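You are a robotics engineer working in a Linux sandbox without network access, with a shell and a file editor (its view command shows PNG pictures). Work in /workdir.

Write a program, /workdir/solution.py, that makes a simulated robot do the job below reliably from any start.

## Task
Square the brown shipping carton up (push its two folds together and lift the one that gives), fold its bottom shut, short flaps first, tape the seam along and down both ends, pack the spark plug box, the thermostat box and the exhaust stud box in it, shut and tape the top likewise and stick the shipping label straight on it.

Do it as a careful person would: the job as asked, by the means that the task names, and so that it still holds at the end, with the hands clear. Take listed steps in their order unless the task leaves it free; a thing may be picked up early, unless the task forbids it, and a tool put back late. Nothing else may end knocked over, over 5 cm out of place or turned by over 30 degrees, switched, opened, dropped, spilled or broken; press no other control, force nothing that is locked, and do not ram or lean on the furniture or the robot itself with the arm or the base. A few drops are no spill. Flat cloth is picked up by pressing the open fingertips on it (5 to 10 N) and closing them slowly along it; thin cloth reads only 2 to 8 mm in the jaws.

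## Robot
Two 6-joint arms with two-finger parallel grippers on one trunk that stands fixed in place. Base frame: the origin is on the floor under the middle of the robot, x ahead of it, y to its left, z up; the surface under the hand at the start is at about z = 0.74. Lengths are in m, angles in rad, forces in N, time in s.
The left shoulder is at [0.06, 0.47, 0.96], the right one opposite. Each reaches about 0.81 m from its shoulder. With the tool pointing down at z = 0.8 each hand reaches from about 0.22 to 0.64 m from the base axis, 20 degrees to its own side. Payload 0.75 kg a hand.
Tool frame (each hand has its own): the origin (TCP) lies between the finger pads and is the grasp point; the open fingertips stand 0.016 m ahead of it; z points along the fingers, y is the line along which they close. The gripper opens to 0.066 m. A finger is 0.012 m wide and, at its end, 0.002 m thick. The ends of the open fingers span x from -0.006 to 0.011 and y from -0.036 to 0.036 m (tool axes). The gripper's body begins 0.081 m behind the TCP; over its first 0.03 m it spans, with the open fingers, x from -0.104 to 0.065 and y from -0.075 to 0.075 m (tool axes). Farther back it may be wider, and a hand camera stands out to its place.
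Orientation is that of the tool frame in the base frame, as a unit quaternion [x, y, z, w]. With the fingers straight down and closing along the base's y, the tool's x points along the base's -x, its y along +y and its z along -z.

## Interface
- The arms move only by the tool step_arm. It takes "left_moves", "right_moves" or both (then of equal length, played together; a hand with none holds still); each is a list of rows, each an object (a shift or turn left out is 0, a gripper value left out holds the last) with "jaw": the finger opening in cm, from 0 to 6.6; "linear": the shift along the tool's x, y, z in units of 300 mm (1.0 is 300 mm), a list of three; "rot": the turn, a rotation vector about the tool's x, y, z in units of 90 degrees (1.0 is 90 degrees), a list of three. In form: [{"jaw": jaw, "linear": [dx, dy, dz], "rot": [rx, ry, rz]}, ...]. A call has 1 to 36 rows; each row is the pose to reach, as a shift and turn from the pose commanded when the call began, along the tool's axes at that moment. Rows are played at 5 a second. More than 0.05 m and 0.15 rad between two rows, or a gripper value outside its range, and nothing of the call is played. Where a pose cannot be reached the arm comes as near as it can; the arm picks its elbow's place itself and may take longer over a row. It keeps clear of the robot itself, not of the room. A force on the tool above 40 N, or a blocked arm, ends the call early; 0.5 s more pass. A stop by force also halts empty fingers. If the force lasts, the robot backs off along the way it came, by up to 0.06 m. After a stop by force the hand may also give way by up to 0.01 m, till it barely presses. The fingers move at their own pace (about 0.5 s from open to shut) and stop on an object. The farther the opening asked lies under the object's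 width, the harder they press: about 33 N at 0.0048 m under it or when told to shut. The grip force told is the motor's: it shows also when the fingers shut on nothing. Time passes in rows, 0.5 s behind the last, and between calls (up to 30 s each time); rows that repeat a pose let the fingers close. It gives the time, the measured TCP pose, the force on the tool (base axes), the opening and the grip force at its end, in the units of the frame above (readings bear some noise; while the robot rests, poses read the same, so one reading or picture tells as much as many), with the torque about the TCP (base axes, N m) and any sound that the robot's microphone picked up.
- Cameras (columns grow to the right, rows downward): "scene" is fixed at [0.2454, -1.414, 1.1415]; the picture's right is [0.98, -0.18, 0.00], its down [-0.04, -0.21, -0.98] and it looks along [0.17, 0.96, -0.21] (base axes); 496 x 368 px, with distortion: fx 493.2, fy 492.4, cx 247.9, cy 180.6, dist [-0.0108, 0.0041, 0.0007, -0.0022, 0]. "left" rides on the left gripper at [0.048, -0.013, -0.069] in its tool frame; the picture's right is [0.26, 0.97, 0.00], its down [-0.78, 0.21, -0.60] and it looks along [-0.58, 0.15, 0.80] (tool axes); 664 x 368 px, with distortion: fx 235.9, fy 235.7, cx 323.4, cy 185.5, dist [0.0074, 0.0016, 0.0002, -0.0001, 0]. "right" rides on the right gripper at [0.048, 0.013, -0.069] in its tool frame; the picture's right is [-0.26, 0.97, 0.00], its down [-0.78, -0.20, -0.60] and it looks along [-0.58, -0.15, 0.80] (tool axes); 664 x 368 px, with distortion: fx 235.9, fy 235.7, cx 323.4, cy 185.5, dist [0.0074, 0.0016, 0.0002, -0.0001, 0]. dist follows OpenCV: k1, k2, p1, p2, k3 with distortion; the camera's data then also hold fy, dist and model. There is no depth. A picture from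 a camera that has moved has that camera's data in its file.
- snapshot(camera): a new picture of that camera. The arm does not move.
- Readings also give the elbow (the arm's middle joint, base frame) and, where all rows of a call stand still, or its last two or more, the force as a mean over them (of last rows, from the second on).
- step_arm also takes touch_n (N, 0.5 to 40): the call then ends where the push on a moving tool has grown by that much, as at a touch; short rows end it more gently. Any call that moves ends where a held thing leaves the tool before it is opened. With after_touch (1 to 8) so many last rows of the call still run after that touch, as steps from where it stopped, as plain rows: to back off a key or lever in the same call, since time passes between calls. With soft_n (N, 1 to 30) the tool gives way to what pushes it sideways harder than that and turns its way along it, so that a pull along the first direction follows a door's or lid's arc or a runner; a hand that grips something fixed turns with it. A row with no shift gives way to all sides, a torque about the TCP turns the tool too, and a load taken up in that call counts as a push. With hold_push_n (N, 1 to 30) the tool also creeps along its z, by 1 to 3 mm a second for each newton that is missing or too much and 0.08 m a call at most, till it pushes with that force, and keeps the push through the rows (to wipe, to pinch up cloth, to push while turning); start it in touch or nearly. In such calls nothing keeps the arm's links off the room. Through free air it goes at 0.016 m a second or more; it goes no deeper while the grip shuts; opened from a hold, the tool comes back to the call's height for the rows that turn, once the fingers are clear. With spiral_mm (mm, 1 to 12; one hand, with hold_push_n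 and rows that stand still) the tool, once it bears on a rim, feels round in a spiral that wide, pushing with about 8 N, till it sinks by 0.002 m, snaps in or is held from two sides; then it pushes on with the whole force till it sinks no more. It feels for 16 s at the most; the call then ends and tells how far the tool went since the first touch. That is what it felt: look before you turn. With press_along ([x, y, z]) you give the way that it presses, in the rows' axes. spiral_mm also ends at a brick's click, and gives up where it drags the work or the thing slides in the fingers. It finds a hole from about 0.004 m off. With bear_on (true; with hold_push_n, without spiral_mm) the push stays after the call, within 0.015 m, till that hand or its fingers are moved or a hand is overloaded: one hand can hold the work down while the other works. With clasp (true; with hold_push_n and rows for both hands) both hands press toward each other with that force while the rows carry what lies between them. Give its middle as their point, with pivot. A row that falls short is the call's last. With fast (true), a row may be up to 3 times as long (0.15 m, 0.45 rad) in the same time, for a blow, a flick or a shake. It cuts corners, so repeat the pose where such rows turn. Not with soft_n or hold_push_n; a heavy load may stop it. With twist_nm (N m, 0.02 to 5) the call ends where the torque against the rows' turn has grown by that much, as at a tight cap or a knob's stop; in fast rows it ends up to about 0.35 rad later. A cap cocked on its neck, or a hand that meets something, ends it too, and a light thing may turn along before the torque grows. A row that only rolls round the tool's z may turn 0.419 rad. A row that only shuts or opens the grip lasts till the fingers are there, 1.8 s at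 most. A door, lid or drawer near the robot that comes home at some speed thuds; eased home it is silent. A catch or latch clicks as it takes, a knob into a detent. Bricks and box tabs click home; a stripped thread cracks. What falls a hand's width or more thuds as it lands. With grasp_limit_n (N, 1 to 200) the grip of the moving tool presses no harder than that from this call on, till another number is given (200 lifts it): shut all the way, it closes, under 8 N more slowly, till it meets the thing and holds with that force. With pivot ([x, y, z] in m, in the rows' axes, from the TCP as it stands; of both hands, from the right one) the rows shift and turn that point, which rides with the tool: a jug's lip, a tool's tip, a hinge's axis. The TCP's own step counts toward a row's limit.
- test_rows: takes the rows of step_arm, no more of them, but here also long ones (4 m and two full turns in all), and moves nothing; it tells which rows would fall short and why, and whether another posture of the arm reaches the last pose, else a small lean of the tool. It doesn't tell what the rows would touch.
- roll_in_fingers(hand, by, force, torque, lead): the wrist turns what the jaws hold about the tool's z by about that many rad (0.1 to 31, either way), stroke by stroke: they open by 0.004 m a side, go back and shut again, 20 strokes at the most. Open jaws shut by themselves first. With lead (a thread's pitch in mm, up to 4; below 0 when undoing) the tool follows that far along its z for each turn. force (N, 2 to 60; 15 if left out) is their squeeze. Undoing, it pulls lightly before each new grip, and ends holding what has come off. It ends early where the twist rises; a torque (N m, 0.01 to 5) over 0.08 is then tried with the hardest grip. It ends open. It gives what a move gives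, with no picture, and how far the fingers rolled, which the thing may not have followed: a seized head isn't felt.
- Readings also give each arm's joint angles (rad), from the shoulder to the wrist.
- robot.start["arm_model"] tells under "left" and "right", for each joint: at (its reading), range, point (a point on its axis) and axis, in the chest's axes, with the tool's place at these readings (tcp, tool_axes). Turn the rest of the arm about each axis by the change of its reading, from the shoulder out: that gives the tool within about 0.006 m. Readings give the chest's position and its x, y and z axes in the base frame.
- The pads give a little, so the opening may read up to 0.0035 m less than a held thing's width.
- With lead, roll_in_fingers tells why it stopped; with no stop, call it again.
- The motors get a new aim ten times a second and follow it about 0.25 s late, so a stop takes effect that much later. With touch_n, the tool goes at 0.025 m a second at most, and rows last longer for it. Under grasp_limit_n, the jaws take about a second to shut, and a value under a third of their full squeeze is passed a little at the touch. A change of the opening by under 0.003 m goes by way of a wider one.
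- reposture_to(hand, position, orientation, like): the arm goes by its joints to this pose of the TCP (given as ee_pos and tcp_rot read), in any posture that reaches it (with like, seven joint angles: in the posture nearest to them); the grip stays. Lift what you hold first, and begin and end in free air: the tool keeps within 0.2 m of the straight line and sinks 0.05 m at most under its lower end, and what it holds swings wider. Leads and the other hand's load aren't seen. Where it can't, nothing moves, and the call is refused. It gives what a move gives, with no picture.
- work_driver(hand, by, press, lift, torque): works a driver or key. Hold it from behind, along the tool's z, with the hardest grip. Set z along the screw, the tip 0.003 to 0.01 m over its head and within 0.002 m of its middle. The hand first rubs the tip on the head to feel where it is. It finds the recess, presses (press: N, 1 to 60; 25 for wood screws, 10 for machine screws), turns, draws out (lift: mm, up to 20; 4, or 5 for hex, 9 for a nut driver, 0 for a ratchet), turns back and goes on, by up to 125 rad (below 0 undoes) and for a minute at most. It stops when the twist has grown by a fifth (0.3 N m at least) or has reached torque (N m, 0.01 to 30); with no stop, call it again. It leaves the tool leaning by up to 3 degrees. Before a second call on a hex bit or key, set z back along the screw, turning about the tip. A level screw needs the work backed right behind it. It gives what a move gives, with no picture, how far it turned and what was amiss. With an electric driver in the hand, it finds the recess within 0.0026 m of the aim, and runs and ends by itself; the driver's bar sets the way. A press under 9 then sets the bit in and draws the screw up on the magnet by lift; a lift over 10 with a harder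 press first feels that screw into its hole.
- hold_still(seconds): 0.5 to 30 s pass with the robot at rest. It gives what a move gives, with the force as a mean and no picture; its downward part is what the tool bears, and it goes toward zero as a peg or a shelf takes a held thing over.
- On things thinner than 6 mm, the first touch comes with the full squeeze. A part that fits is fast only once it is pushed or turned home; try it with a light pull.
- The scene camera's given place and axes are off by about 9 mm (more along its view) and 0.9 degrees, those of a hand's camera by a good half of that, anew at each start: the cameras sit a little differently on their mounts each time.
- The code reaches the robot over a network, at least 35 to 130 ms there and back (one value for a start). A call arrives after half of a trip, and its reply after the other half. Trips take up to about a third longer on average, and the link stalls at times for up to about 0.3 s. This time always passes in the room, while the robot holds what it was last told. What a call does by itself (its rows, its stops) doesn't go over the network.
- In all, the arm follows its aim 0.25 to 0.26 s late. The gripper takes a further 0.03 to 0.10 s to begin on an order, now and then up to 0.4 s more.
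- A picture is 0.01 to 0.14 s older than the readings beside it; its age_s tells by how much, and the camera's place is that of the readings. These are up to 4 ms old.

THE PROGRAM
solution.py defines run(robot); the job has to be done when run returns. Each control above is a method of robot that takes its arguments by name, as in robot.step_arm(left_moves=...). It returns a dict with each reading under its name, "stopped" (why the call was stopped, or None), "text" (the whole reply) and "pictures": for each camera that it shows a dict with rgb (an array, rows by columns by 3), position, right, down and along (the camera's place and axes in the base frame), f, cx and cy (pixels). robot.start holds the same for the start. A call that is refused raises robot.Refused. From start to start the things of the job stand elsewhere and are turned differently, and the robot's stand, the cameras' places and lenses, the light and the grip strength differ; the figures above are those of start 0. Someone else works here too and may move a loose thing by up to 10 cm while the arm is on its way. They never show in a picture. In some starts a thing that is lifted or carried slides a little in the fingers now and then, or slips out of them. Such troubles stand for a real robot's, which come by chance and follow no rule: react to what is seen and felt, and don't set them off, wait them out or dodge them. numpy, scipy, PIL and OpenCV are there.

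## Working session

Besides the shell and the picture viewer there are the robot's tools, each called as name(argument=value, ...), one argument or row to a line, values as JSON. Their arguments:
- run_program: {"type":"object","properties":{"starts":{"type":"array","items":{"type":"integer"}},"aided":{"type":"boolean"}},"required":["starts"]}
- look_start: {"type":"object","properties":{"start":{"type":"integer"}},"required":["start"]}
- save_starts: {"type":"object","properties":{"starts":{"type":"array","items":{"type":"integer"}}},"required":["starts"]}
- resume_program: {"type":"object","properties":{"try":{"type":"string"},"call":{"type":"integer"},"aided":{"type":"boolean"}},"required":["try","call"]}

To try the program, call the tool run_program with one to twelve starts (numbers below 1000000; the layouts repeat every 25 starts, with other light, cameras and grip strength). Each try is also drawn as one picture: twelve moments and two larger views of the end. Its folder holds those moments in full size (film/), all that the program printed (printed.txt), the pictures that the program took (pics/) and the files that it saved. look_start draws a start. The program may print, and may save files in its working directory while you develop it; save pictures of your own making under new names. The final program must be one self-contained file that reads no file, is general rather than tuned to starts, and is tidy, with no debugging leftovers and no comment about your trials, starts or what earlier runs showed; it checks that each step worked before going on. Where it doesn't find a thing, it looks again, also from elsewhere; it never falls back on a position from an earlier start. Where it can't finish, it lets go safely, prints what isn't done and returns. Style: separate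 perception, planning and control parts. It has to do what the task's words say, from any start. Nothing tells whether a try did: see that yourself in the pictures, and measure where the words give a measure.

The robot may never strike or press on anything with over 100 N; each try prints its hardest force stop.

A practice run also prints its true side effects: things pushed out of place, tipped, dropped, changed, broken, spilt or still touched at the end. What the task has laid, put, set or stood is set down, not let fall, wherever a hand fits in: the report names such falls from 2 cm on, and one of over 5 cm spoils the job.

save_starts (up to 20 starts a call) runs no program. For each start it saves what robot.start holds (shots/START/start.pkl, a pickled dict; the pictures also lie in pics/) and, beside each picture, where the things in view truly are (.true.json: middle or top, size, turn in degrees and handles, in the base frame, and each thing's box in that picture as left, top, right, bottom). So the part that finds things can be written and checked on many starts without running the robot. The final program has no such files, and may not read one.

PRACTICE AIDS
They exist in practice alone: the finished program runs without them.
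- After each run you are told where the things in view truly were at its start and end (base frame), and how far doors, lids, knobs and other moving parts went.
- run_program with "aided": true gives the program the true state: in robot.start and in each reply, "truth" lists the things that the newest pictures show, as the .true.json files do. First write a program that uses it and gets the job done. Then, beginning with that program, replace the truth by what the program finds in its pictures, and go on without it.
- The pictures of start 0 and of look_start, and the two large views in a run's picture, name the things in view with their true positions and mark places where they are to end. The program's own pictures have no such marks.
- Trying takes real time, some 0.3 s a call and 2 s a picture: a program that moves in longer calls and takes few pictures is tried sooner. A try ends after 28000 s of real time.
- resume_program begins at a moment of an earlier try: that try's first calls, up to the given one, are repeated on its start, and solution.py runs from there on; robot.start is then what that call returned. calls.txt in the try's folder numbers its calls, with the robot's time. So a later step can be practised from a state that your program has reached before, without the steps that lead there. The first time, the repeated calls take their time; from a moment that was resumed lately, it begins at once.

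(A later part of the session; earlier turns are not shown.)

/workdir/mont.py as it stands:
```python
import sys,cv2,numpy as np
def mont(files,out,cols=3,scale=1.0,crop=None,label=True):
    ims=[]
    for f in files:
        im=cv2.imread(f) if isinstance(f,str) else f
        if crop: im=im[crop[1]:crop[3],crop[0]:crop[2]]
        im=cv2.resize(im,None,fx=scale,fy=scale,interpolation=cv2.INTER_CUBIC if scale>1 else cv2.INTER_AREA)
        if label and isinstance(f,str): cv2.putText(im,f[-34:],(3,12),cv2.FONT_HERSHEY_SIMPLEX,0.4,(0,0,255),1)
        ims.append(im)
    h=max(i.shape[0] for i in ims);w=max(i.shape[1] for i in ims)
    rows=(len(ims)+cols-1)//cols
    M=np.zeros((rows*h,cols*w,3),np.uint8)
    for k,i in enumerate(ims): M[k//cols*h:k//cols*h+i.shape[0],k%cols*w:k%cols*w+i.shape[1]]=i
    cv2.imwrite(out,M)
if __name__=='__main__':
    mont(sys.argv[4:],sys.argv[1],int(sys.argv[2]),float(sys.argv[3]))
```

```bash
cd /workdir && cat src/k_moves.py
```

```text
# =============================================================================
# Planning: manoeuvres
# =============================================================================

SHUT = 0.002
SPRUNG_BACK = 72 * DEG


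def between(x, xs, *columns):
    """Each column's value at x."""
    return [np.interp(x, xs, column) for column in columns]


class Manoeuvre:
    """The plan of one step. ways holds each working arm's key poses and jaws its opening; cartons lists the
    shapes that the carton takes meanwhile."""
    cartons = ()

    def __init__(self, ways, jaws):
        self.ways, self.jaws = ways, jaws

    @cached_property
    def postures(self):
        """For each arm, its ease and the wrist's bend."""
        return {arm: arm.chain.best_bend(way) for arm, way in self.ways.items()}

    @cached_property
    def volume(self):
        """The room that hands and carton take."""
        hands = [hand_spheres(self.jaws[arm]).at(pose).rows for arm, way in self.ways.items() for pose in way]
        rows = np.vstack(hands + [panel.spheres.rows for carton in self.cartons for panel in carton.panels()])
        return Spheres(rows)

    def merit(self, fixtures, at_least=-1.0):
        """1 or more if it is within easy reach and well clear of the fixtures; below 0 it is cramped."""
        ease = min(ease for ease, _ in self.postures.values()) / (10 * DEG)
        return ease if ease <= at_least else min(ease, (self.volume.gaps(fixtures).min() - 0.008) / 0.015)


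class Shove:
    """A push on an edge of the flat carton, along an azimuth of its frame. Off the middle it also turns the carton."""
    GYRATION = 0.11

    def __init__(self, azimuth, aside, distance):
        self.azimuth, self.distance = azimuth, distance
        along, across, half = direction(azimuth), direction(azimuth + np.pi / 2), vec(FLAT_HALF, LONG_CREASE + FLAP, 0)
        offset = aside * (abs(across @ half) - 0.047) + 1e-6
        self.point = offset * across - along * half
        self.pivot, self.lever = -self.GYRATION ** 2 / offset * across, offset + self.GYRATION ** 2 / offset
        self.result = self.motion(1)

    def motion(self, share):
        return Pose(self.pivot, rot_z(-share * self.distance / self.lever)) @ Pose(-self.pivot)


class Sliding(Manoeuvre):
    """Two fingertips that brush the table give the flat carton a Shove."""

    def __init__(self, arm, flat, shove, dip, roll):
        self.arm, self.flat, self.shove, self.R = arm, flat, shove, pointing(shove.azimuth, dip, roll)
        self.goal = flat @ shove.result
        self.ways = {arm: [self.push(0, 0.018) + 0.07 * EZ, self.push(0, 0.018), self.push(1),
                           self.push(1, 0.02) + 0.05 * EZ]}
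        self.jaws = {arm: JAW_OPEN}

    def push(self, share, gap=0.005):
        point = self.shove.point - gap * direction(self.shove.azimuth) - 0.001 * EZ
        return self.flat @ self.shove.motion(share) @ tips_at(point, self.R)


class Shifting(Manoeuvre):
    """Both hands press lightly on the flat carton's folds and slide it between them."""
    last = 1

    def __init__(self, arms, flat, goal, dips):
        self.flat, self.goal, self.dips = flat, goal, dict(zip(arms, vec(*dips) * DEG))
        self.ways = {arm: [self.clasp(arm, 0, 0.015) + 0.07 * EZ, self.clasp(arm, 0, 0.012), self.clasp(arm, 0.5),
                           self.clasp(arm, 1), self.clasp(arm, 1, 0.02)] for arm in arms}
        self.jaws = dict.fromkeys(arms, JAW_OPEN)

    def clasp(self, arm, stage, gap=0.0):
        R = pointing(np.pi * (arm.name == "right"), self.dips[arm])
        point = vec(-arm.chain.side * (FLAT_HALF + 0.005 + gap), 0, -0.001)
        return self.flat.toward(self.goal, stage) @ tips_at(point, R)


class Squaring(Manoeuvre):
    """The left fingers stop the flat carton's low fold. One right finger pushes the raised fold against them and
    lifts it; then the other bears on the top and bends the carton past square, so that it stays open."""
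    SPAN = 0.055
    LIFTING_TIP, BEARING_TIP = vec(0.004, -SPAN / 2, 0.016), vec(0.004, SPAN / 2 + 0.001, 0.016)
    STOPPING_TIP = vec(-0.001, 0, 0.016)

    def __init__(self, arms, flat):
        self.flat = flat
        left, right = arms
        self.ways = {left: [self.stop(0.012, 0.06), self.stop(0.012, 0.004), self.stop(0.002, 0.006, 94 * DEG)],
                     right: [self.push(0.014, 0.07), self.push(0, 0.008),
                             *(self.lift(a * DEG) for a in (20, 45, 75, 94)),
                             *(self.bend(stage) for stage in range(6))]}
        self.ways[left].append(self.ways[left][-1] @ Pose(-0.1 * EZ))
        self.jaws = {left: 0.06, right: self.SPAN}
        self.cartons = [lying_carton(flat, angle * DEG) for angle in (2, 90, 130)]

    @staticmethod
    def result(flat):
        return lying_carton(flat @ Pose(0.025 * EX), SPRUNG_BACK)

    def stop(self, gap, height, opened=0.0):
        R = pointing(0, np.interp(opened / DEG, (6, 45, 100), (67, 47, 41)) * DEG)
        return self.flat @ Pose(vec(-FLAT_HALF - gap, 0, height) - R @ self.STOPPING_TIP, R)

    def right_hand(self, point, dip, tip):
        R = pointing(np.pi, dip, np.pi / 2)
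        return self.flat @ Pose(point - R @ tip, R)

    def push(self, gap, height):
        return self.right_hand(vec(FLAT_HALF + gap, 0, height), 69 * DEG, self.LIFTING_TIP)

    @staticmethod
    def fold(opened):
        return vec(FLAT_HALF - WIDTH + WIDTH * np.cos(opened), 0, BOARD + WIDTH * np.sin(opened))

    def lift(self, opened, squeeze=0.025, lean=0.0):
        x, z, dip = between(opened / DEG, (6, 30, 60, 90), (-squeeze, -0.008, -0.003, 0),
                            (-0.001, -0.003, -0.006, -0.006), (69, 63, 55, 55))
        return self.right_hand(self.fold(opened) + (x, 0, z), dip * DEG + lean, self.LIFTING_TIP)

    def bend(self, stage):
        opened, shift, press, dip = between(stage, range(6),
                                            (94, 110, 130, 110, 90, 70), (0, 0, 0.02, 0.02, 0.02, 0.02),
                                            (0.015, 0.015, 0.008, 0.004, 0.002, 0), (92, 100, 100, 100, 92, 92))
        point = self.fold(opened * DEG) + (shift - self.SPAN, 0, BOARD - press)
        return self.right_hand(point, dip * DEG, self.BEARING_TIP)


class Standing(Manoeuvre):
    """A hand pinches the lying carton's upper flap, at a slant to its edge, and stands the carton on end."""
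    LIFT = 0.018

    def __init__(self, arm, carton, station, slant, camera_up):
        self.arm, self.carton, self.goal = arm, carton, station
        side = arm.chain.side
        R = axes((-side * np.sin(slant), 0, -np.cos(slant)), x=side * (-1 if camera_up else 1) * EX)
        self.pinch = tips_at(vec(0.02 * side, -BOARD / 2, FLAP - 0.03), R)
        astride = tips_at(carton.flap(2)(self.pinch(FINGERTIP)) - 0.005 * EZ, self.hold(0).R)
        self.ways = {arm: [astride @ Pose(-0.06 * EZ) - 0.02 * EZ, astride,
                           *(self.hold(share) for share in np.linspace(0, 1, 6)), self.hold(1) @ Pose(-0.06 * EZ)]}
        self.jaws = {arm: 0.055}
        self.cartons = [self.carton_at(share, sag).resting() for share in np.linspace(0.2, 1, 5) for sag in (0.15, 0)]

    def carton_at(self, share, sag=0.0):
        """The carton at a share of its way; as it hangs from the flap, its turn may stay behind by the share sag."""
        start = self.carton.pose
        pose = Pose(start.toward(self.goal, share).p, start.toward(self.goal, share - sag).R)
        return self.carton.moved(pose).resting(self.LIFT * min(1, 2 * share))

    def hold(self, share):
        return self.carton_at(share).flap(2, 0, -26 * DEG * max(0, 1 - 3 * share)) @ self.pinch


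class ShortFolding(Manoeuvre):
    """Each hand pushes the short flap on its side far enough in that it stays; this also squares the carton."""
    start, OVERBEND = 0, 158 * DEG

    def __init__(self, arms, carton):
        self.carton = carton
        self.ways = {arm: [self.push(arm, 0, 0.035) + 0.04 * EZ, self.push(arm, 0, 0.012), self.push(arm, np.pi / 2),
                           self.push(arm, self.OVERBEND)] for arm in arms}
        self.jaws, self.cartons = dict.fromkeys(arms, SHUT), [carton]

    def push(self, arm, angle, gap=0.0):
        squared = (np.pi / 2 - self.carton.skew) * np.clip(angle / (70 * DEG), 0, 1)
        carton = Carton(self.carton.pose @ Pose(R=rot_z(-squared / 4)), self.carton.skew + squared)
        out, dip = between(angle / DEG, (0, 45, 90, 130, 150), (0.055, 0.055, 0.04, 0.036, 0.034), (45, 57, 70, 85, 85))
        k = end_wall(arm)
        R = pointing(heading(carton.wall(k).R[:, 1]), dip * DEG, -arm.chain.side * np.pi / 2)
        return tips_at(carton.flap(k, 0, angle)((0, -BOARD - 0.002 - gap, out)), R)


def end_wall(arm):
    return 3 if arm.name == "left" else 1


def long_wall(arm):
    return 2 if arm.name == "left" else 0


class LongFolding(Manoeuvre):
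    """The left hand folds the far long flap down and the right hand the near one."""

    def __init__(self, arms, carton):
        self.carton = carton
        self.start = min(-1 * DEG, carton.flaps[0, ::2].min())
        self.ways = {arm: [self.push(arm, self.start, 0.016) + 0.06 * EZ, self.push(arm, self.start, 0.016),
                           self.push(arm, 0), self.push(arm, 100 * DEG)] for arm in arms}
        self.jaws, self.cartons = dict(zip(arms, (SHUT, JAW_OPEN))), [carton]

    def push(self, arm, angle, gap=0.0):
        """Where the flap leans outward, the fingertips keep below its edge and the fingers' sides push."""
        yaw, turn = self.carton.pose.yaw, np.interp(angle / DEG, (0, 70), (22, 10)) * DEG
        R = pointing(yaw - turn, 40 * DEG, -np.pi / 2) if arm.name == "left" else pointing(yaw + np.pi / 2, 60 * DEG)
        edge = self.carton.flap(long_wall(arm), 0, angle) @ Pose(FLAP * EZ, rot_x(min(0, angle)))
        return tips_at(edge((0, -BOARD - 0.005 - gap, -0.02 + 0.004 * min(0, angle))), R)


class Splaying(Manoeuvre):
    """Both hands bend the long flaps outward, to make room for the hand that packs."""
    start, OVERBEND, REST = 0, -100 * DEG, -52 * DEG

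    def __init__(self, arms, carton):
        self.carton = carton
        self.ways = {arm: [self.push(arm, 0, 0.025) + 0.05 * EZ, self.push(arm, 0, 0.025),
                           self.push(arm, self.OVERBEND)] for arm in arms}
        self.jaws, self.cartons = dict.fromkeys(arms, SHUT), [carton.folded(0, self.OVERBEND)]

    def push(self, arm, angle, gap=0.0):
        R = pointing(self.carton.pose.yaw + np.pi * (arm.name == "right"), 55 * DEG)
        return tips_at(self.carton.flap(long_wall(arm), 0, angle)((0, 0.002 + gap, 0.06)), R)


class Clasping(Manoeuvre):
    """Both hands press their open fingertips on the carton's ends and take it through some poses."""

    def __init__(self, arms, carton, poses, tilts, rolls, height):
        self.carton, self.poses, self.height, self.last = carton, poses, height, len(poses) - 1
        self.tilts, self.rolls = dict(zip(arms, np.radians(tilts))), dict(zip(arms, np.radians(rolls)))
        self.ways = {arm: [self.clasp(arm, 0, 0.05) + 0.04 * EZ,
                           *(self.clasp(arm, stage) for stage in range(len(poses))),
                           self.clasp(arm, self.last, 0.03)] for arm in arms}
        self.jaws, self.cartons = dict.fromkeys(arms, 0.06), [carton.moved(pose) for pose in poses]

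    def clasp(self, arm, stage, gap=0.0):
        k = min(int(stage), self.last - 1)
        wall = self.carton.moved(self.poses[k].toward(self.poses[k + 1], stage - k)).wall(end_wall(arm))
        tilt = np.interp(stage, range(len(self.poses)), self.tilts[arm])
        R = wall.R @ axes(EY, x=-EZ) @ rot_z(self.rolls[arm]) @ rot_y(tilt)
        return tips_at(wall((0, -BOARD - gap - 0.004 * abs(np.sin(tilt)), self.height)), R)


def carrying(arms, carton, station, tilts=(30, 30), rolls=(-20, 20)):
    goal = Pose((*station.p[:2], carton.pose.p[2] + 0.003), station.R)
    return Clasping(arms, carton, [carton.pose, goal], [(tilt, tilt) for tilt in tilts], rolls, -0.005)


def turning_over(arms, carton, station, roll=-40):
    aloft = on_table(min(station.p[0], 0.38), -0.06, -np.pi / 2, 0.2)
    poses = [carton.pose, *(aloft @ Pose(R=rot_x(-angle * DEG)) for angle in (0, 60, 120, 180)),
             *(station @ Pose(height * EZ, rot_x(np.pi)) for height in (0.09, 0.052))]
    return Clasping(arms, carton, poses, [(30, 25, 8, -8, -25, -35, -35)] * 2, (roll, 20), -0.015)


class Taping(Manoeuvre):
    """The right hand rolls the gun up the carton's right end, along the seam and down the left end, and leans it
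    back onto its blade. The left hand holds the flaps down ahead of the roller, then steadies the carton's edge.
    The roller's stations give its place along the carton and above its top, in mm, and the gun's lean in degrees.
    On a wall the handle pries the fingers apart, so there the hand also twists ahead of the gun by some degrees."""
    GRIP = tips_at(vec(-0.173, 0.035, -0.0205), pointing(0, 57 * DEG))
    READY, START = (150, 15, 22), (135, -58, 16)
    OFF_THE_WALL, PRESSED, UP, PAST_THE_EDGE = (150, -45, 20), (112, -57, 13), (109, -3, 15), (114, 14, 17)
    ONTO_THE_TOP, ON_THE_TOP = [(102, 21, 18), (90, 16, 18), (86, -2, 17)], 8
    TO_THE_MIDDLE, TO_THE_EDGE = [(50, -4, 16), (10, -4, 15)], [(-45, -4, 13), (-104, -4, 13), (-112, 14, 20)]
    ROUND_THE_EDGE = [(-125, 15, 46), (-133, 5, 57)]
    OFF_THE_FAR_WALL, ON_THE_FAR_WALL, TAIL = (-134, -11, 62), (-117, -29, 69), (-111, -56, 69)
    ON_THE_EDGE, LOW_ON_THE_WALL, SHIFT_BY_TWIST = -10, -40, vec(1.45, 2.35, 0)
    FIRMLY = -0.042
    CUT = [(-110, -48, 55), (-110, -54, 39)]
    CUT_HARDER = [(-108, -58, 31)]
    AWAY = [(-160, -50, 42), (-160, 40, 28)]

    def __init__(self, arms, carton, grip=GRIP):
        self.top, self.grip = carton.top, grip
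        self.swing = self.pried = 0
        left, right = arms
        stations = [self.READY, self.START, *self.ONTO_THE_TOP[:2], self.TO_THE_MIDDLE[1], self.TO_THE_EDGE[1],
                    (-90, -6, 45), (-140, -10, 60), *self.AWAY]
        self.ways = {left: [self.hold_flaps(0.075), self.hold_flaps(0)], right: [self.roller(*s) for s in stations]}
        self.jaws, self.cartons = {left: JAW_OPEN, right: 0.022}, [carton]
        self.steadying = Manoeuvre({left: [self.steady(0.02), self.steady(0)]}, {left: SHUT})

    @classmethod
    def taking(cls, gun):
        return [gun @ cls.GRIP @ Pose(-0.06 * EZ), gun @ cls.GRIP]

    def within_reach(self, arm, x, z, lean, twist):
        """The pose for a station, or the nearest that leaves the arm some play."""
        x += next((less for less in range(0, 60, 3) if not arm.chain.stretched_by(self.roller(x + less, z, lean))), 0)
        lean -= next((less for less in range(12) if not arm.chain.crowded_by(self.roller(x, z, lean - less))), 12)
        poses = [self.roller(x, z, lean, twist - less) for less in range(12)]
        return next((pose for pose in poses if arm.chain.solve(pose, arm.bend) is not None), poses[0])

    def roller(self, x, z, lean, twist=0):
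        """The tool's pose for a station. It allows for how the arm gives under its push and under the gun's weight."""
        gun = Pose(vec(x, np.interp(x, (-130, 10, 90), (6, 3, 0)), z) / 1000, axes(-EY, x=-EZ) @ rot_z(lean * DEG))
        return self.top @ gun @ self.hold(twist, np.interp(lean, (22, 50), (0, -9)))

    def hold(self, twist=0, swing=0):
        """The tool's pose in the gun's frame; a swing of the gun between the pads is given in mm at the roller."""
        swung = GUN_NECK @ Pose(R=rot_y((self.swing + swing) / 1000 / GUN_NECK.p[0])) @ GUN_NECK.inverse()
        return swung @ self.grip @ Pose(R=rot_z(-twist * DEG))

    def feel(self, widening, twist):
        """Reckon from the fingers' opening by how many degrees the gun has turned between them.
        The near wall and the tape's pull turn it backward, and only the far wall forward."""
        turn = max(0, 5700 * widening)
        self.pried = turn if self.pried > 0 or twist > 0 and turn > 1 - self.pried else -turn

    def hold_flaps(self, height):
        R = pointing(0, 42 * DEG)
        return self.top @ Pose(vec(-0.06, 0, height) - R @ vec(0.011, 0, 0.016), R)

    def steady(self, height):
        return self.top @ tips_at(vec(-0.07, 0.062, height), pointing(-40 * DEG, 30 * DEG, np.pi))


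class Righting(Manoeuvre):
    """A hand takes the fallen tape gun by the rear of its handle and lifts it until it hangs from the fingers. Laying
    then drags its nose over the table, so that it trips and comes to lie right way up. dips are the tool's when it
    takes the gun, when it begins to drag it and when it has laid it down."""
    DRAG = (0.275, 0.165, 0.105, 0.045, 0, 0)
    SINK = (-0.018, 0, 0.008, 0.03, 0.065, 0.13)

    def __init__(self, arm, gun, goal, x, lean, roll, dips):
        point, hanging = vec(x, GUN_NECK.p[1], 0), 0.014 - x - GUN_HEIGHT
        take = Pose(gun(point), rot_z(gun.yaw) @ rot_x(lean) @ pointing(0, dips[0], roll))
        nearer = take.toward(rest_pose(arm.chain), 0.4).p
        hung = Pose((*nearer[:2], take.p[2] + hanging + 0.04), pointing(gun.yaw, (dips[0] + np.pi / 2) / 2, roll))
        roll += np.pi * (gun.R[2, 2] * goal.R[2, 2] < 0)
        lay = [Pose(goal(point + ahead * EX) + (hanging - sink) * EZ,
                    pointing(goal.yaw, np.interp(sink, (0.03, hanging), dips[1:]), roll))
               for ahead, sink in [*zip(self.DRAG, self.SINK), (0, hanging)]]
        self.ways, self.jaws = {arm: [take @ Pose(-0.06 * EZ), take, take + 0.06 * EZ, hung]}, {arm: 0.055}
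        self.laying = Manoeuvre({arm: lay}, self.jaws)
        nose_down = rot_z(gun.yaw) @ rot_y(np.pi / 2) @ rot_z(-gun.yaw) @ gun.R
        self.load = GUN.at(hung.inverse() @ Pose(hung.p, nose_down) @ Pose(-point))


class Peeling(Manoeuvre):
    """A hand pinches the label's free end from above and below and draws it off the feeder."""
    PINCH = Pose(-0.035 * EX)

    def __init__(self, arm, label, askew, roll):
        self.arm, self.askew, self.roll = arm, askew, roll
        pinch = tips_at(self.PINCH.p, pointing(askew, 14 * DEG, roll))
        way = [pinch - 0.045 * direction(askew, 10 * DEG)] + [pinch + vec(x, 0, z) for x, z in (
            (0, 0), (-0.01, 0.003), (-0.04, 0.01), (-0.085, 0.02), (-0.105, 0.05))]
        self.ways, self.jaws = {arm: [label @ pose for pose in way]}, {arm: 0.03}


class Labelling(Manoeuvre):
    """The holder lays the label on a top flap, free end first, and keeps its own body beyond the carton's end.
    The presser presses the label on, from that end. hold is the holder's pose in the label's frame."""
    DROOP = Peeling.PINCH @ Pose(R=rot_y(10 * DEG)) @ Peeling.PINCH.inverse()
    WHILE_HELD, WHEN_FREE = np.linspace(0.04, 0.004, 4), np.linspace(-0.008, -0.044, 4)

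    def __init__(self, peeling, presser, carton, flap, turn, dip, roll):
        self.holder, self.presser, self.pressing = peeling.arm, presser, pointing(np.pi, dip, roll)
        self.hold = tips_at(Peeling.PINCH.p, pointing(peeling.askew, 0, peeling.roll))
        self.pitch = 21 * DEG / np.cos(peeling.askew)
        self.spot = carton.top @ Pose(0.038 * flap * EY, rot_z(turn)) @ Pose(-0.055 * abs(peeling.askew) * EX)
        self.ways = {self.holder: [self.lay(-0.02, 0.085), self.lay(-0.035, 0.008), self.lay(-0.13, 0.04)],
                     presser: [self.press(0.11, 0.08), self.press(0.04, 0), self.press(-0.044, 0)]}
        self.jaws = {self.holder: 0.0, presser: 0.04}

    def lay(self, x, height):
        return self.spot @ Pose((x, 0, height), rot_y(self.pitch)) @ Peeling.PINCH.inverse() @ self.hold

    def press(self, x, height):
        return self.spot @ tips_at(vec(x, 0, height + 0.003), self.pressing)
```

```bash
cd /workdir && cat dev/fw.py && python3 dev/fw.py 072 | cut -c1-220 | head -70; cat dev/lib.py | head -80
```

```text
import re,sys,glob,os,pickle
for d in sorted(sum([glob.glob('/workdir/runs/%s*'%a) for a in sys.argv[1:]],[])):
    if not os.path.exists(d+'/gf.txt'):
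        L=pickle.load(open(d+'/log.pkl','rb'));g=[e['state']['right_grasp_force'] for e in L if .021<e['state']['right_gripper_width']<.023]
        open(d+'/gf.txt','w').write('%.1f'%sorted(g)[len(g)//2] if g else '0')
    print('==',os.path.basename(d),open(d+'/gf.txt').read());o=[];a=[]
    for l in open(d+'/out.txt'):
        m=re.match(r'\[(\d+) \d+s\] roll ([-\d,]+) (OLD)? ?K ([-\d,]+) (OLD)? ?true ([-\d,]+) read ([-\d,]+) lean ([-\d,]+) F ([-\d,]+) w([\d.]+) ?(.*)',l)
        if m:
            st=m[2].split(',');h=m[11].replace('rip','r').replace('snap','S').replace(', ','')
            if st[1:3]==['-3','15']:a.append(h or '-')
            if st[2]=='62':o.append('[%s]off%s'%(m[1],m[6]))
            if st[2]=='69':o.append('%s L%s w%s K%s %s'%(m[6].split(',',1)[1],m[8].split(',')[0],m[10][1:],m[4].split(',')[0],h))
        elif 'out of reach' in l and o and o[-1]!='!': o.append('!')
        elif 'TAPE' in l:
            print('A',*a,'|',' | '.join(o),'=>',l.split('TAPE')[1].strip());o=[];a=[]
== 072_start68 33.0
A rr | [216]off-136,6,-18 | -3,-44 L67 w2.4 K2 r | -9,-63 L65 w2.8 K2 r => [0.063 0.06 ]
A r Srrr | [498]off-128,7,-3 | 13,-1 L76 w1.8 K5 r | 3,-38 L72 w1.8 K6 r | 7,-50 L68 w1.8 K7 r => [0.072 0.072]
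== 072_start73 32.0
A rr | [233]off-141,4,-19 | -3,-39 L69 w2.4 K1 r | -2,-56 L68 w2.4 K1 r => [0.063 0.063]
A rr | [455]off-127,0,-18 | -2,-25 L72 w2.0 K4 r | 4,-41 L73 w2.0 K12  | 6,-46 L73 w2.0 K12 r | 11,-43 L69 w2.0 K12 r => [0.072 0.072]
== 072_start74 28.1
A rr | [246]off-130,2,-19 | -7,-44 L69 w3.0 K-2 rr | -7,-48 L66 w3.4 K-2  | -7,-68 L66 w3.8 K-2  => [0.063 0.063]
A SrSrSrr | [467]off-125,-6,-27 | -2,-30 L75 w2.2 K9  | 1,-44 L75 w2.2 K10  | 4,-49 L72 w2.2 K10 r | 2,-58 L70 w2.2 K11 Sr => [0.072 0.072]
== 072_start75 24.0
A rr | [243]off-138,1,-21 | -9,-45 L69 w3.0 K-1 r | -12,-56 L68 w3.7 K-1 r => [0.063 0.063]
A Srr | [467]off-135,4,-19 | -3,-43 L70 w2.4 K5 r | -2,-66 L65 w3.0 K5 rSr => [0.072 0.072]
== 072_start76 33.0
A rr | [281]off-136,3,-20 | -8,-42 L69 w2.7 K1 r | -11,-58 L67 w3.0 K1 r => [0.063 0.063]
A Srrr | [499]off-132,1,-24 | -1,-37 L69 w2.5 K0 r | 1,-58 L67 w2.7 K0 rSr => [0.072 0.072]
== 072_start78 25.1
A rr | [244]off-135,1,-20 | 3,-29 L74 w1.9 K6 r | 5,-48 L74 w1.9 K10 r | 6,-56 L74 w1.9 K10  => [0.063 0.06 ]
A rr | [476]off-129,0,-20 | -5,-28 L75 w2.0 K9 r | 1,-44 L74 w2.0 K10 r | 8,-42 L70 w2.0 K11  | 5,-53 L69 w2.0 K11 r => [0.072 0.072]
== 072_start80 33.1
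A rrr | [222]off-135,5,-24 | 7,-42 L67 w2.3 K-1 r | 8,-64 L67 w2.7 K-1 r => [0.063 0.063]
A Srr | [448]off-127,-8,-25 | -7,-48 L67 w2.9 K-1 rr | -14,-60 L65 w3.3 K-1  => [0.072 0.072]
== 072_start81 33.0
A rrr | [257]off-137,6,-16 | -7,-40 L69 w2.1 K3 r | -8,-59 L69 w2.1 K3 r => [0.063 0.063]
A rrr | [495]off-130,4,-17 | 1,-37 L69 w2.4 K1 r | -1,-58 L67 w2.6 K1 rSr => [0.072 0.072]
== 072_start83 28.0
A rr | [223]off-139,-1,-26 | -10,-45 L69 w2.6 K-1 rr | -15,-62 L68 w2.9 K-1  | [226]off-144,-1,-13 | -11,-52 L66 w3.2 K-1 r | -10,-64 L65 w3.9 K-1  => [0.066 0.066]
A rr | [436]off-136,2,-22 | 0,-43 L69 w2.6 K-1 r | 2,-59 L67 w2.6 K-1 rSr => [0.072 0.072]
== 072_start85 22.0
A rr | [245]off-137,7,-21 | -9,-59 L67 w3.2 K0 Sr | -6,-57 L65 w3.4 K0  | -4,-81 L65 w3.9 K0  => [0.063 -0.003]
A rr | [317]off-133,4,-19 | -12,-60 L66 w3.7 K-1 Sr | -11,-68 L64 w4.2 K-1  => [0.063 -0.003]
A |  => [0.06 -0 ]
A rr | [398]off-139,4,-31 | -1,-45 L64 w3.4 K-1 r | 0,-80 L64 w4.4 K-1  | [401]off-139,14,-7 | 8,-49 L63 w4.6 K-1 r | 9,-51 L60 w5.3 K-1  => [0.06 0.063]
A rr | [645]off-128,2,-9 | 3,-29 L77 w2.0 K11 r | 9,-42 L71 w2.0 K12  | 8,-51 L70 w2.0 K12 r => [0.072 0.072]
== 072_start88 33.1
A rr | [231]off-133,3,-15 | 0,-29 L72 w1.9 K5 r | 4,-48 L72 w1.9 K9 r | 4,-56 L72 w1.9 K9  => [0.066 0.063]
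A SrSrr | [461]off-125,-3,-20 | -3,-29 L73 w2.2 K5 r | 1,-46 L74 w2.2 K11 r | 6,-51 L72 w2.2 K11  => [0.072 0.072]
== 072_start89 33.0
A rr | [232]off-138,4,-22 | -7,-40 L69 w2.5 K1 r | -10,-55 L68 w2.7 K1 r => [0.063 0.063]
A Srrr | [447]off-126,-4,-21 | -8,-28 L74 w2.1 K8 r | -3,-44 L74 w2.1 K13  | 0,-45 L74 w2.1 K13 r | 4,-50 L71 w2.1 K13  => [0.072 0.072]
import pickle,glob,sys,os,time
sys.path.insert(0,'/workdir')
from mont import mont
exec(compile(''.join(open(f).read() for f in sorted(glob.glob('/workdir/src/*.py'))),'/workdir/solution.py','exec'))
np.set_printoptions(precision=4,suppress=True,linewidth=220)
def note(*a):print(*a)
START=pickle.load(open('/workdir/shots/0/start.pkl','rb'))
CH={h:Chain(h,START) for h in('left','right')};LC,RC=CH['left'],CH['right']
def rundir(d):return sorted(glob.glob(f'/workdir/runs/{d}*'))[0] if not os.path.isdir(f'/workdir/runs/{d}') else f'/workdir/runs/{d}'
def load(d):return pickle.load(open(rundir(d)+'/log.pkl','rb'))
def truth(r):return {x['name'].replace('brown shipping ','').replace('carton ',''):x for x in r.get('truth',[])}
class Fixed:
    white=None;name='scene'
    def __init__(s,p):
        U,_,V=np.linalg.svd(np.c_[p['right'],p['down'],p['along']]);s.P=Pose(p['position'],U@V);s.white=vec(0.03,-.15)
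    def camera(s,r,e=None):return s.P
def views(d,scene=False):
    L=load(d);ch={h:Chain(h,START) for h in CH};o=[];T={}
    for h in ch:ch[h].errors=np.r_[L[-1]['errors'][h],0,0,0][:15];ch[h].white=L[-1]['white'][h]
    for e in L:
        T={**T,**{k:dict(x,n=e['n']) for k,x in truth(e['r']).items()}}
        for h,p in e['r']['pictures'].items():
            if h=='scene' and not scene:continue
            v=View(p,Fixed(p),None) if h=='scene' else View(p,ch[h],six(e['state'][h+'_joint angles']))
            v.n=e['n'];v.T=T;v.state=e['state'];v.raw=p['rgb'];v.chains=ch;o.append(v)
    return o
def img(v,s=1,g=.8):return cv2.resize((255*(v.raw[...,::-1]/255.)**g).astype(np.uint8),None,fx=s,fy=s,interpolation=cv2.INTER_CUBIC)
def draw(im,v,P,col=(0,0,255),closed=True,pose=None):
    s=im.shape[1]/v.size[0];cv2.polylines(im,[np.round(np.clip((v.project(P,pose)+.5)*s-.5,-1e4,1e4)*16).astype(np.int32)],closed,col,1,cv2.LINE_AA,4)
def drawblock(im,v,b,col=(0,0,255)):
    c=b.corners
    for f in([0,1,3,2],[4,5,7,6],[0,1,5,4],[2,3,7,6]):draw(im,v,c[f],col)
exec(open('/workdir/dev/truth.py').read())
def feas(ch,poses):
    o=[]
    for b in(1,-1):
        Q=[ch.solve(p,b) for p in poses]
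        if any(q is None for q in Q):o.append('%d: fail %s'%(b,''.join('x' if q is None else '.' for q in Q)));continue
        Q=np.array(Q);sp=[np.linalg.norm(ch.links(q)[1]-ch.shoulder) for q in Q]
        o.append('%d: span %.2f-%.2f '%(b,min(sp),max(sp))+' '.join('%d..%d'%(a,c) for a,c in zip(Q.min(0)[3:]/DEG,Q.max(0)[3:]/DEG))+' jump %d'%(np.abs(np.diff(Q,axis=0)).max()/DEG if len(Q)>1 else 0))
    return ' | '.join(o)
def steps(d):
    T={}
    for e in load(d):
        T={**T,**{k:dict(x,n=e['n']) for k,x in truth(e['r']).items()}};e['T']=T
        e['tool']={h:CH[h].tool(six(e['state'][h+'_joint angles'])+e['errors'][h][:6])+np.r_[e['errors'][h],0,0,0][12:15] for h in CH}
        yield e
def crop(v,P,half=.1,size=330,blocks=(),pts=()):
    c=v.project(P);z=v.pose.local(P)[2];s=size/2/(half*v.focal[0]/z);M=np.float32([[s,0,size/2-s*c[0]],[0,s,size/2-s*c[1]]])
    im=cv2.warpAffine(img(v,1,.7),M,(size,size),flags=cv2.INTER_CUBIC)
    f=lambda X:np.round(np.clip(v.project(X)*s+M[:,2],-3e3,3e3)*16).astype(np.int32)
    for b in blocks:
        for k in([0,1,3,2],[4,5,7,6],[0,1,5,4],[2,3,7,6]):cv2.polylines(im,[f(b.corners[k])],True,(0,255,0),1,cv2.LINE_AA,4)
    for p in pts:cv2.polylines(im,[cv2.convexHull(f(p))],True,(255,0,0),1,cv2.LINE_AA,4)
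    return im
def views43(s,true=False):
    V=views('043_start%d'%s);TR={(s,h):x for s,h,x,q in pickle.load(open('/tmp/cal2.pkl','rb'))}
    for c,e in zip(V[0].chains.values(),pickle.load(open('/tmp/cal3.pkl','rb'))[s]):c.errors=TR[s,c.name] if true else e
    return V
def perr(P,Q,per=2*np.pi):return None if P is None else '%d,%d,%.1f'%(*((P.p-Q.p)[:2]*1e3).round(),wrap(P.yaw-Q.yaw,per)/DEG)
def pmap(f,it):
    from multiprocessing import Pool
    cv2.setNumThreads(0);return Pool(2).map(f,it,1)
def true_feeder(T):t=T['label feeder'];return on_table(*t['centre'][:2],(t['yaw']+90)*DEG)
def table_gun(T):g=T['red tape gun'];return on_table(*g['centre'][:2],g['yaw']*DEG,.029)@Pose((.1425,-.053,0))
import json
def start_truth(s):
    T={}
    for f in glob.glob('/workdir/shots/%d/pics/*.true.json'%s):
        j=json.load(open(f));j=j if isinstance(j,list) else next(v for v in j.values() if isinstance(v,list))
        T.update(truth({'truth':j}))
    return T
class _U(pickle.Unpickler):
    def persistent_load(s,i):return None if i=='spy' else globals()[i[2:]]
def job_at(d,k):return _U(open(rundir(d)+'/ck_%d.pkl'%k,'rb')).load()[0]
```

```bash
cd /workdir && grep -E '^\[(24[2-9]|250|31[5-9]|320|39[6-9]|40[0-4]|64[3-9]) ' runs/072_start85/out.txt | cut -c1-170; echo; grep -E '^\[(24[1-5]|46[5-9]) ' runs/072_start75/out.txt | cut -c1-170; python3 dev/fw.py 071 070 069 | cut -c1-200 | head -90
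```

```text
[242 470s] roll -112,14,20,0 K 0,0,-1 true -117,-1,12 read -116,3,12 lean 19,0 F 13,-10,-11 w21.8 
[243 477s] roll -125,15,46,0 K 0,0,-1 true -132,8,8 read -130,13,10 lean 44,3 F 17,-10,-8 w21.8 
[244 480s] roll -133,5,57,0 K 0,0,-1 true -139,9,-5 read -138,14,-2 lean 55,3 F 20,-11,-7 w21.8 
[245 484s] roll -149,-36,62,11 K 0,0,-1 true -137,7,-21 read -136,13,-19 lean 68,3 F 16,-9,-3 w21.8 
[246 487s] !! heard snap, rip
[246 487s] roll -117,-46,69,11 K 0,0,-1 true -126,-9,-59 read -122,13,-51 lean 67,-1 F -9,3,1 w23.2 snap, rip
[247 488s] roll -111,-54,69,11 K 0,0,-1 true -126,-6,-57 read -123,16,-50 lean 65,-1 F -22,9,-9 w23.4 
[248 489s] roll -111,-62,69,11 K 0,0,-1 true -127,-4,-81 read -124,16,-77 lean 65,0 F 5,-6,0 w23.9 
[249 493s] roll -110,-48,55,11 K 0,0,-1 true -124,-1,-51 read -123,19,-48 lean 51,-1 F -23,10,-7 w23.9 
[250 498s] !! heard snap
[250 498s] roll -110,-54,39,11 K 0,0,-1 true -131,-5,-55 read -126,14,-52 lean 34,-1 F -20,11,-5 w23.9 snap
[315 642s] roll -125,15,46,0 K -1,-1,-1 true -128,5,10 read -130,13,11 lean 44,2 F 19,-10,-9 w21.8 
[316 646s] roll -133,5,57,0 K -1,-1,-1 true -135,6,-2 read -136,13,-1 lean 55,3 F 18,-10,-5 w21.8 
[317 650s] roll -150,-36,62,11 K -1,-1,-1 true -133,4,-19 read -136,12,-19 lean 69,3 F 21,-10,-4 w21.8 
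[318 653s] !! heard snap, rip
[318 653s] roll -117,-46,69,11 K -1,-1,-1 true -126,-12,-60 read -125,12,-52 lean 66,-1 F -9,3,-1 w23.7 snap, rip
[319 654s] roll -111,-54,69,11 K -1,-1,-1 true -126,-11,-68 read -127,17,-65 lean 64,-1 F -22,7,-10 w24.2 
[320 658s] roll -110,-48,55,11 K -1,0,-1 true -126,-5,-53 read -125,20,-49 lean 50,-1 F -24,10,-6 w24.2 
[396 822s] roll -125,15,46,0 K -1,1,-1 true -129,5,7 read -130,12,8 lean 44,2 F 18,-10,-9 w21.8 
[397 825s] roll -133,5,57,0 K -1,1,-1 true -136,7,-4 read -138,14,-2 lean 55,2 F 22,-11,-6 w21.8 
[398 830s] roll -150,-37,62,11 K -1,1,-1 true -139,4,-31 read -139,11,-25 lean 66,3 F 21,-10,-3 w22.1 
[399 832s] roll -117,-42,69,11 K -1,1,-1 true -127,-1,-45 read -126,13,-36 lean 64,2 F -17,8,-4 w23.4 rip
[400 834s] roll -111,-61,69,11 K -1,1,-1 true -125,0,-80 read -131,16,-81 lean 64,1 F -9,-1,1 w24.4 
[401 838s] roll -128,-2,62,11 K -1,1,-1 true -139,14,-7 read -141,22,-4 lean 56,3 F -2,0,-13 w24.4 
[402 841s] roll -110,-26,69,11 K -1,0,-1 true -126,8,-49 read -131,15,-50 lean 63,4 F -4,1,1 w24.6 rip
[403 843s] roll -104,-34,69,11 K -1,1,-1 true -127,9,-51 read -136,20,-54 lean 60,4 F -27,11,-8 w25.3 
[404 847s] roll -110,-48,55,11 K -1,1,-1 true -127,14,-57 read -137,23,-59 lean 48,4 F -19,10,-7 w25.3 
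[643 1307s] roll -125,15,46,-1 K -1,1,-2 true -123,7,14 read -130,17,12 lean 47,1 F 19,-10,-6 w21.8 
[644 1310s] roll -133,5,57,-1 K -1,1,-2 true -132,5,3 read -136,17,0 lean 57,1 F 23,-11,-4 w21.8 
[645 1315s] roll -149,-36,62,11 K -1,1,-2 true -128,2,-9 read -133,14,-16 lean 72,1 F 26,-12,-1 w21.8 
[646 1317s] roll -117,-49,69,11 K 11,3,-2 true -125,3,-29 read -118,13,-35 lean 77,0 F -1,-5,2 w22.0 rip
[647 1319s] roll -111,-69,69,11 K 12,3,-2 true -125,9,-42 read -118,19,-48 lean 71,1 F -32,11,-11 w22.0 
[648 1320s] roll -111,-77,69,11 K 12,3,-2 true -126,8,-51 read -118,19,-57 lean 70,1 F -32,11,-11 w22.0 rip
[649 1324s] roll -110,-48,55,11 K 12,3,-2 true -126,5,-34 read -120,18,-39 lean 59,0 F -29,12,-10 w22.3 rip

[241 442s] roll -125,15,46,0 K -1,-3,-1 true -134,2,7 read -130,13,8 lean 44,1 F 18,-11,-8 w21.8 
[242 446s] roll -133,5,57,0 K -1,-3,-1 true -142,3,-6 read -138,13,-5 lean 55,1 F 21,-11,-7 w21.8 
[243 450s] roll -148,-33,62,10 K -1,-3,-1 true -138,1,-21 read -137,12,-22 lean 68,2 F 14,-8,-3 w21.8 
[244 452s] roll -117,-40,69,10 K -1,-3,-1 true -127,-9,-45 read -125,12,-46 lean 69,-1 F -8,1,1 w23.0 rip
[245 454s] roll -111,-50,69,10 K -1,-3,-1 true -126,-12,-56 read -126,14,-63 lean 68,-3 F -10,2,1 w23.7 rip
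[465 862s] roll -125,15,46,-2 K -1,-3,-2 true -130,6,8 read -129,14,8 lean 44,1 F 19,-10,-5 w22.1 
[466 865s] roll -133,5,57,-2 K -1,-3,-2 true -136,5,-3 read -136,15,-3 lean 55,2 F 21,-11,-4 w22.1 
[467 869s] roll -150,-37,62,9 K -1,-3,-2 true -135,4,-19 read -138,12,-25 lean 70,2 F 25,-12,0 w21.8 
[468 872s] roll -117,-42,69,9 K 5,-2,-2 true -126,-3,-43 read -118,11,-39 lean 70,0 F -2,-1,1 w22.4 rip
[469 874s] !! heard rip, snap, rip
[469 874s] roll -111,-59,69,9 K 5,-1,-2 true -126,-2,-66 read -118,16,-60 lean 65,-1 F -27,11,-12 w23.0 rip, snap, rip
== 069_start37 23.0
A rr | 2,8 L75 w1.9 K1  | -2,-56 L60 w5.5 K1 r => [0.06 0.063]
== 070_start37 23.1
A rr | 4,9 L76 w2.1 K1  | -6,-55 L73 w2.5 K6 r | -3,-45 L71 w2.5 K13  | -2,-64 L73 w2.5 K16  => [0.06 0.066]
== 071_start43 27.9
A rr | [214]off-137,4,-16 | -8,-42 L67 w2.4 K2 r | -7,-67 L65 w3.1 K2  | [217]off-152,4,-24 | -1,-40 L62 w3.1 K2  | -4,-72 L62 w3.5 K2 r => [0.063 0.06 ]
A rr | [507]off-134,7,-14 | -3,-50 L66 w3.1 K2 r | -3,-67 L64 w3.8 K2 Sr => [0.072 0.072]
== 071_start45 28.0
A r rrr | [252]off-135,4,-17 | -12,-52 L66 w2.4 K-2 Sr | -12,-74 L65 w2.8 K-2  | [255]off-152,-1,-27 | -7,-44 L64 w2.8 K-1 r | -7,-78 L63 w3.1 K-1 r => [0.063 -0.033]
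A rr | [331]off-132,3,-11 | 4,-32 L74 w2.1 K6 r | 7,-50 L74 w2.1 K10 r => [0.063 0.063]
A rr | [569]off-128,0,-17 | -5,-52 L66 w3.1 K-1 r | -12,-69 L64 w3.4 K-1 Sr => [0.072 0.072]
== 071_start46 21.0
A rr | [249]off-133,4,-19 | -6,-67 L65 w4.3 K-2  | -2,-64 L63 w4.6 K-2  | [252]off-154,8,-37 | 6,-40 L61 w5.2 K-2 r | 8,-73 L61 w5.8 K-2 r => [0.063 0.063]
A Srrr | [460]off-127,2,-20 | -8,-61 L66 w4.0 K-1 SrSr | -6,-70 L63 w4.9 K-1  => [0.072 -0.033]
A Srr | [525]off-126,5,-14 | 1,-31 L76 w2.5 K8 r | ! | -3,-40 L75 w2.5 K9  | ! | -6,-42 L75 w2.5 K9  | ! | -6,-45 L74 w2.5 K9  | [533]off-142,7,-10 | 6,-37 L75 w2.5 K13  | ! | 3,-40 L75 w2.5 K13  | ! 
== 071_start47 33.0
A rr | [274]off-137,5,-18 | -8,-45 L68 w2.9 K0 r | -9,-60 L67 w3.1 K0  => [0.066 0.063]
A r Srr | [508]off-124,0,-11 | 1,-23 L73 w2.2 K9  | 4,-38 L74 w2.2 K10 r | 7,-48 L73 w2.2 K10 r => [0.072 0.072]
== 071_start48 32.1
A rr | [255]off-137,5,-21 | -4,-46 L67 w2.3 K-1 r | -11,-70 L65 w2.8 K-1  | [258]off-149,4,-24 | -5,-48 L62 w3.1 K-1 r | -3,-77 L62 w3.5 K-1  => [0.063 0.063]
A rrr | [593]off-135,-2,-21 | -4,-42 L69 w2.1 K0 r | ! | -11,-58 L68 w2.3 K0  | ! | -19,-62 L67 w2.3 K0  => [0.072 0.072]
== 071_start49 24.0
A rr | [230]off-131,4,-14 | -13,-55 L68 w3.1 K0 r | -13,-71 L67 w3.5 K0  => [0.063 0.042]
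A rr | [303]off-128,5,-15 | 0,-29 L76 w2.0 K9 r | 5,-47 L75 w2.0 K13 r | 7,-56 L76 w2.0 K13  => [0.063 0.063]
A Srrrr | [534]off-127,0,-17 | 1,-27 L74 w2.0 K5 r | 5,-42 L75 w2.0 K9  | 14,-44 L74 w2.0 K9 r | ! | 15,-49 L73 w2.0 K9  => [0.072 0.072]
== 071_start52 31.0
A rr | [228]off-133,6,-15 | 3,-31 L72 w1.8 K7 r | 8,-55 L70 w2.0 K10 r | 8,-66 L70 w2.1 K10  => [0.063 0.063]
A SrSrrrr | [460]off-133,5,-18 | -3,-48 L67 w2.7 K-1 r | -9,-66 L65 w3.1 K-1 Sr => [0.072 0.072]
== 071_start54 31.0
A rr | [264]off-132,4,-15 | 2,-26 L73 w1.8 K8 r | 7,-45 L73 w1.8 K12 r | 10,-53 L73 w1.8 K12  => [0.066 0.06 ]
A rrr | [476]off-137,7,-18 | 9,-43 L68 w2.4 K3 r | 11,-58 L67 w2.7 K3 rSr => [0.072 0.072]
== 071_start57 33.0
A rr | [244]off-133,10,-19 | 6,-57 L65 w3.0 K-1 r | 6,-52 L63 w3.1 K-1  | 5,-76 L64 w3.5 K-1  => [0.063 0.06 ]
A rr | [454]off-130,2,-14 | -2,-23 L73 w2.1 K4 r | 2,-43 L73 w2.1 K6 r | 6,-49 L72 w2.1 K7 r => [0.072 0.072]
== 071_start62 33.0
A rr | [255]off-137,3,-19 | 3,-37 L69 w2.0 K2 r | 1,-60 L67 w2.6 K3 r => [0.063 0.063]
A rrr | [469]off-131,2,-16 | 0,-36 L68 w2.3 K2 r | ! | 2,-51 L67 w2.6 K2  | ! | 1,-56 L67 w2.6 K2  => [0.072 0.072]
== 071_start63 33.0
A rr | [257]off-138,3,-21 | 1,-44 L68 w2.5 K0 r | 0,-66 L66 w2.8 K0 r => [0.06 0.063]
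A Srr | [493]off-120,0,0 | 4,0 L78 w2.5 K11  | -33,-54 L66 w1.9 K15  | [496]off-154,-31,-4 | -35,-38 L67 w1.9 K15  | ! | -35,-46 L67 w1.9 K15  | ! | -35,-47 L66 w1.9 K15  | ! | -34,-49 L66 w1.9 K15  |
A Srr | [580]off-125,-7,-21 | -8,-29 L71 w1.6 K3 r | -3,-44 L73 w1.6 K11 r | 2,-55 L72 w1.6 K11  | ! | 4,-55 L72 w1.6 K11  => [0.072 0.072]
== 071_start65 29.0
A rrr | [265]off-138,-1,-22 | -14,-46 L66 w2.5 K-1 r | -16,-68 L65 w3.0 K-1  => [0.063 0.042]
A rr | [335]off-137,4,-18 | -6,-51 L67 w2.7 K-2 r | -12,-68 L66 w3.0 K-2  => [0.063 0.063]
A Srr | [546]off-131,2,-12 | 3,-23 L74 w2.2 K7 r | 2,-39 L74 w2.2 K9 r | ! | 4,-45 L74 w2.2 K9  | ! | 6,-49 L73 w2.2 K9  => [0.072 0.072]
```

```bash
cd /workdir && cat mk.sh && cat dev/exp.py && ls dev runs/072_start85 && grep -n "CK\|STEP\|==" runs/072_start85/out.txt | head -20
```

```text
#!/bin/bash
# usage: mk.sh LAST [rundir:checkpoint ...]
cd /workdir; cat src/*.py dev/harness.py dev/truth.py dev/exp.py > solution.py
echo "LAST=$1;RESUME=[]" >> solution.py; shift
for a in "$@"; do d=${a%:*}; k=${a#*:}; l=$(grep "CHECKPOINT $k " runs/$d/out.txt); echo "$d $l"; echo "RESUME.append(('$d',$k,${l##* }))" >> solution.py; done
python3 -m py_compile solution.py; date +%T
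_insist = Job.insist
def _ins(self, step, tries=5):
    def guarded():
        if SPY.t > TMAX: raise KeyboardInterrupt
        return step()
    try: return _insist(self, guarded, tries)
    except KeyboardInterrupt: raise RuntimeError('too long')
Job.insist = _ins
TMAX = 1900
dev:
an.py
base0.py
c1.py
c2.py
c3.py
c4.py
c5.py
c6.py
c7.py
c8.py
cal1.py
cal2.py
col.py
dry.py
dry0.py
dry1.py
dry_patch.py
e1.py
e2.py
e3.py
ed.py
exp.py
exp_base.py
exp_station.py
final.py
fing.py
fit0.py
fw.py
gap.py
gg.py
gs.py
gy.py
gy2.py
gy3.py
gy4.py
harness.py
harness_old.py
hv.py
ident.py
ident2.py
kin.py
kp.py
kp2.py
lab.py
lg.py
lib.py
old1.py
old2.py
old3.py
pm.py
r.sh
s.sh
t1.py
t10.py
t11.py
t12.py
t13.py
t2.py
t3.py
t4.py
t5.py
t6.py
t7.py
t8.py
t9.py
top.py
tp.py
tq.py
truth.py
tw.py
w1.py
w2.py
w3.py
wrap.py

runs/072_start85:
calls.txt
ck_0.pkl
ck_1.pkl
ck_10.pkl
ck_11.pkl
ck_12.pkl
ck_13.pkl
ck_14.pkl
ck_2.pkl
ck_3.pkl
ck_4.pkl
ck_5.pkl
ck_6.pkl
ck_7.pkl
ck_8.pkl
ck_9.pkl
film
film.png
gf.txt
log.pkl
out.txt
pics
printed.txt
solution.py
4:[35 94s] CHECKPOINT 0 94.3
31:[131 259s] CHECKPOINT 1 258.7
37:[144 285s] CHECKPOINT 2 284.7
43:[162 320s] CHECKPOINT 3 320.0
49:[176 348s] CHECKPOINT 4 347.9
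181:[429 915s] CHECKPOINT 5 915.2
188:[445 954s] CHECKPOINT 6 954.5
193:[457 975s] CHECKPOINT 7 974.9
198:[479 1010s] CHECKPOINT 8 1009.6
208:[522 1073s] CHECKPOINT 9 1073.0
213:[545 1112s] CHECKPOINT 10 1112.0
219:[563 1148s] CHECKPOINT 11 1147.6
225:[578 1177s] CHECKPOINT 12 1176.7
270:[668 1373s] CHECKPOINT 13 1373.0
282:[714 1475s] CHECKPOINT 14 1475.2
```

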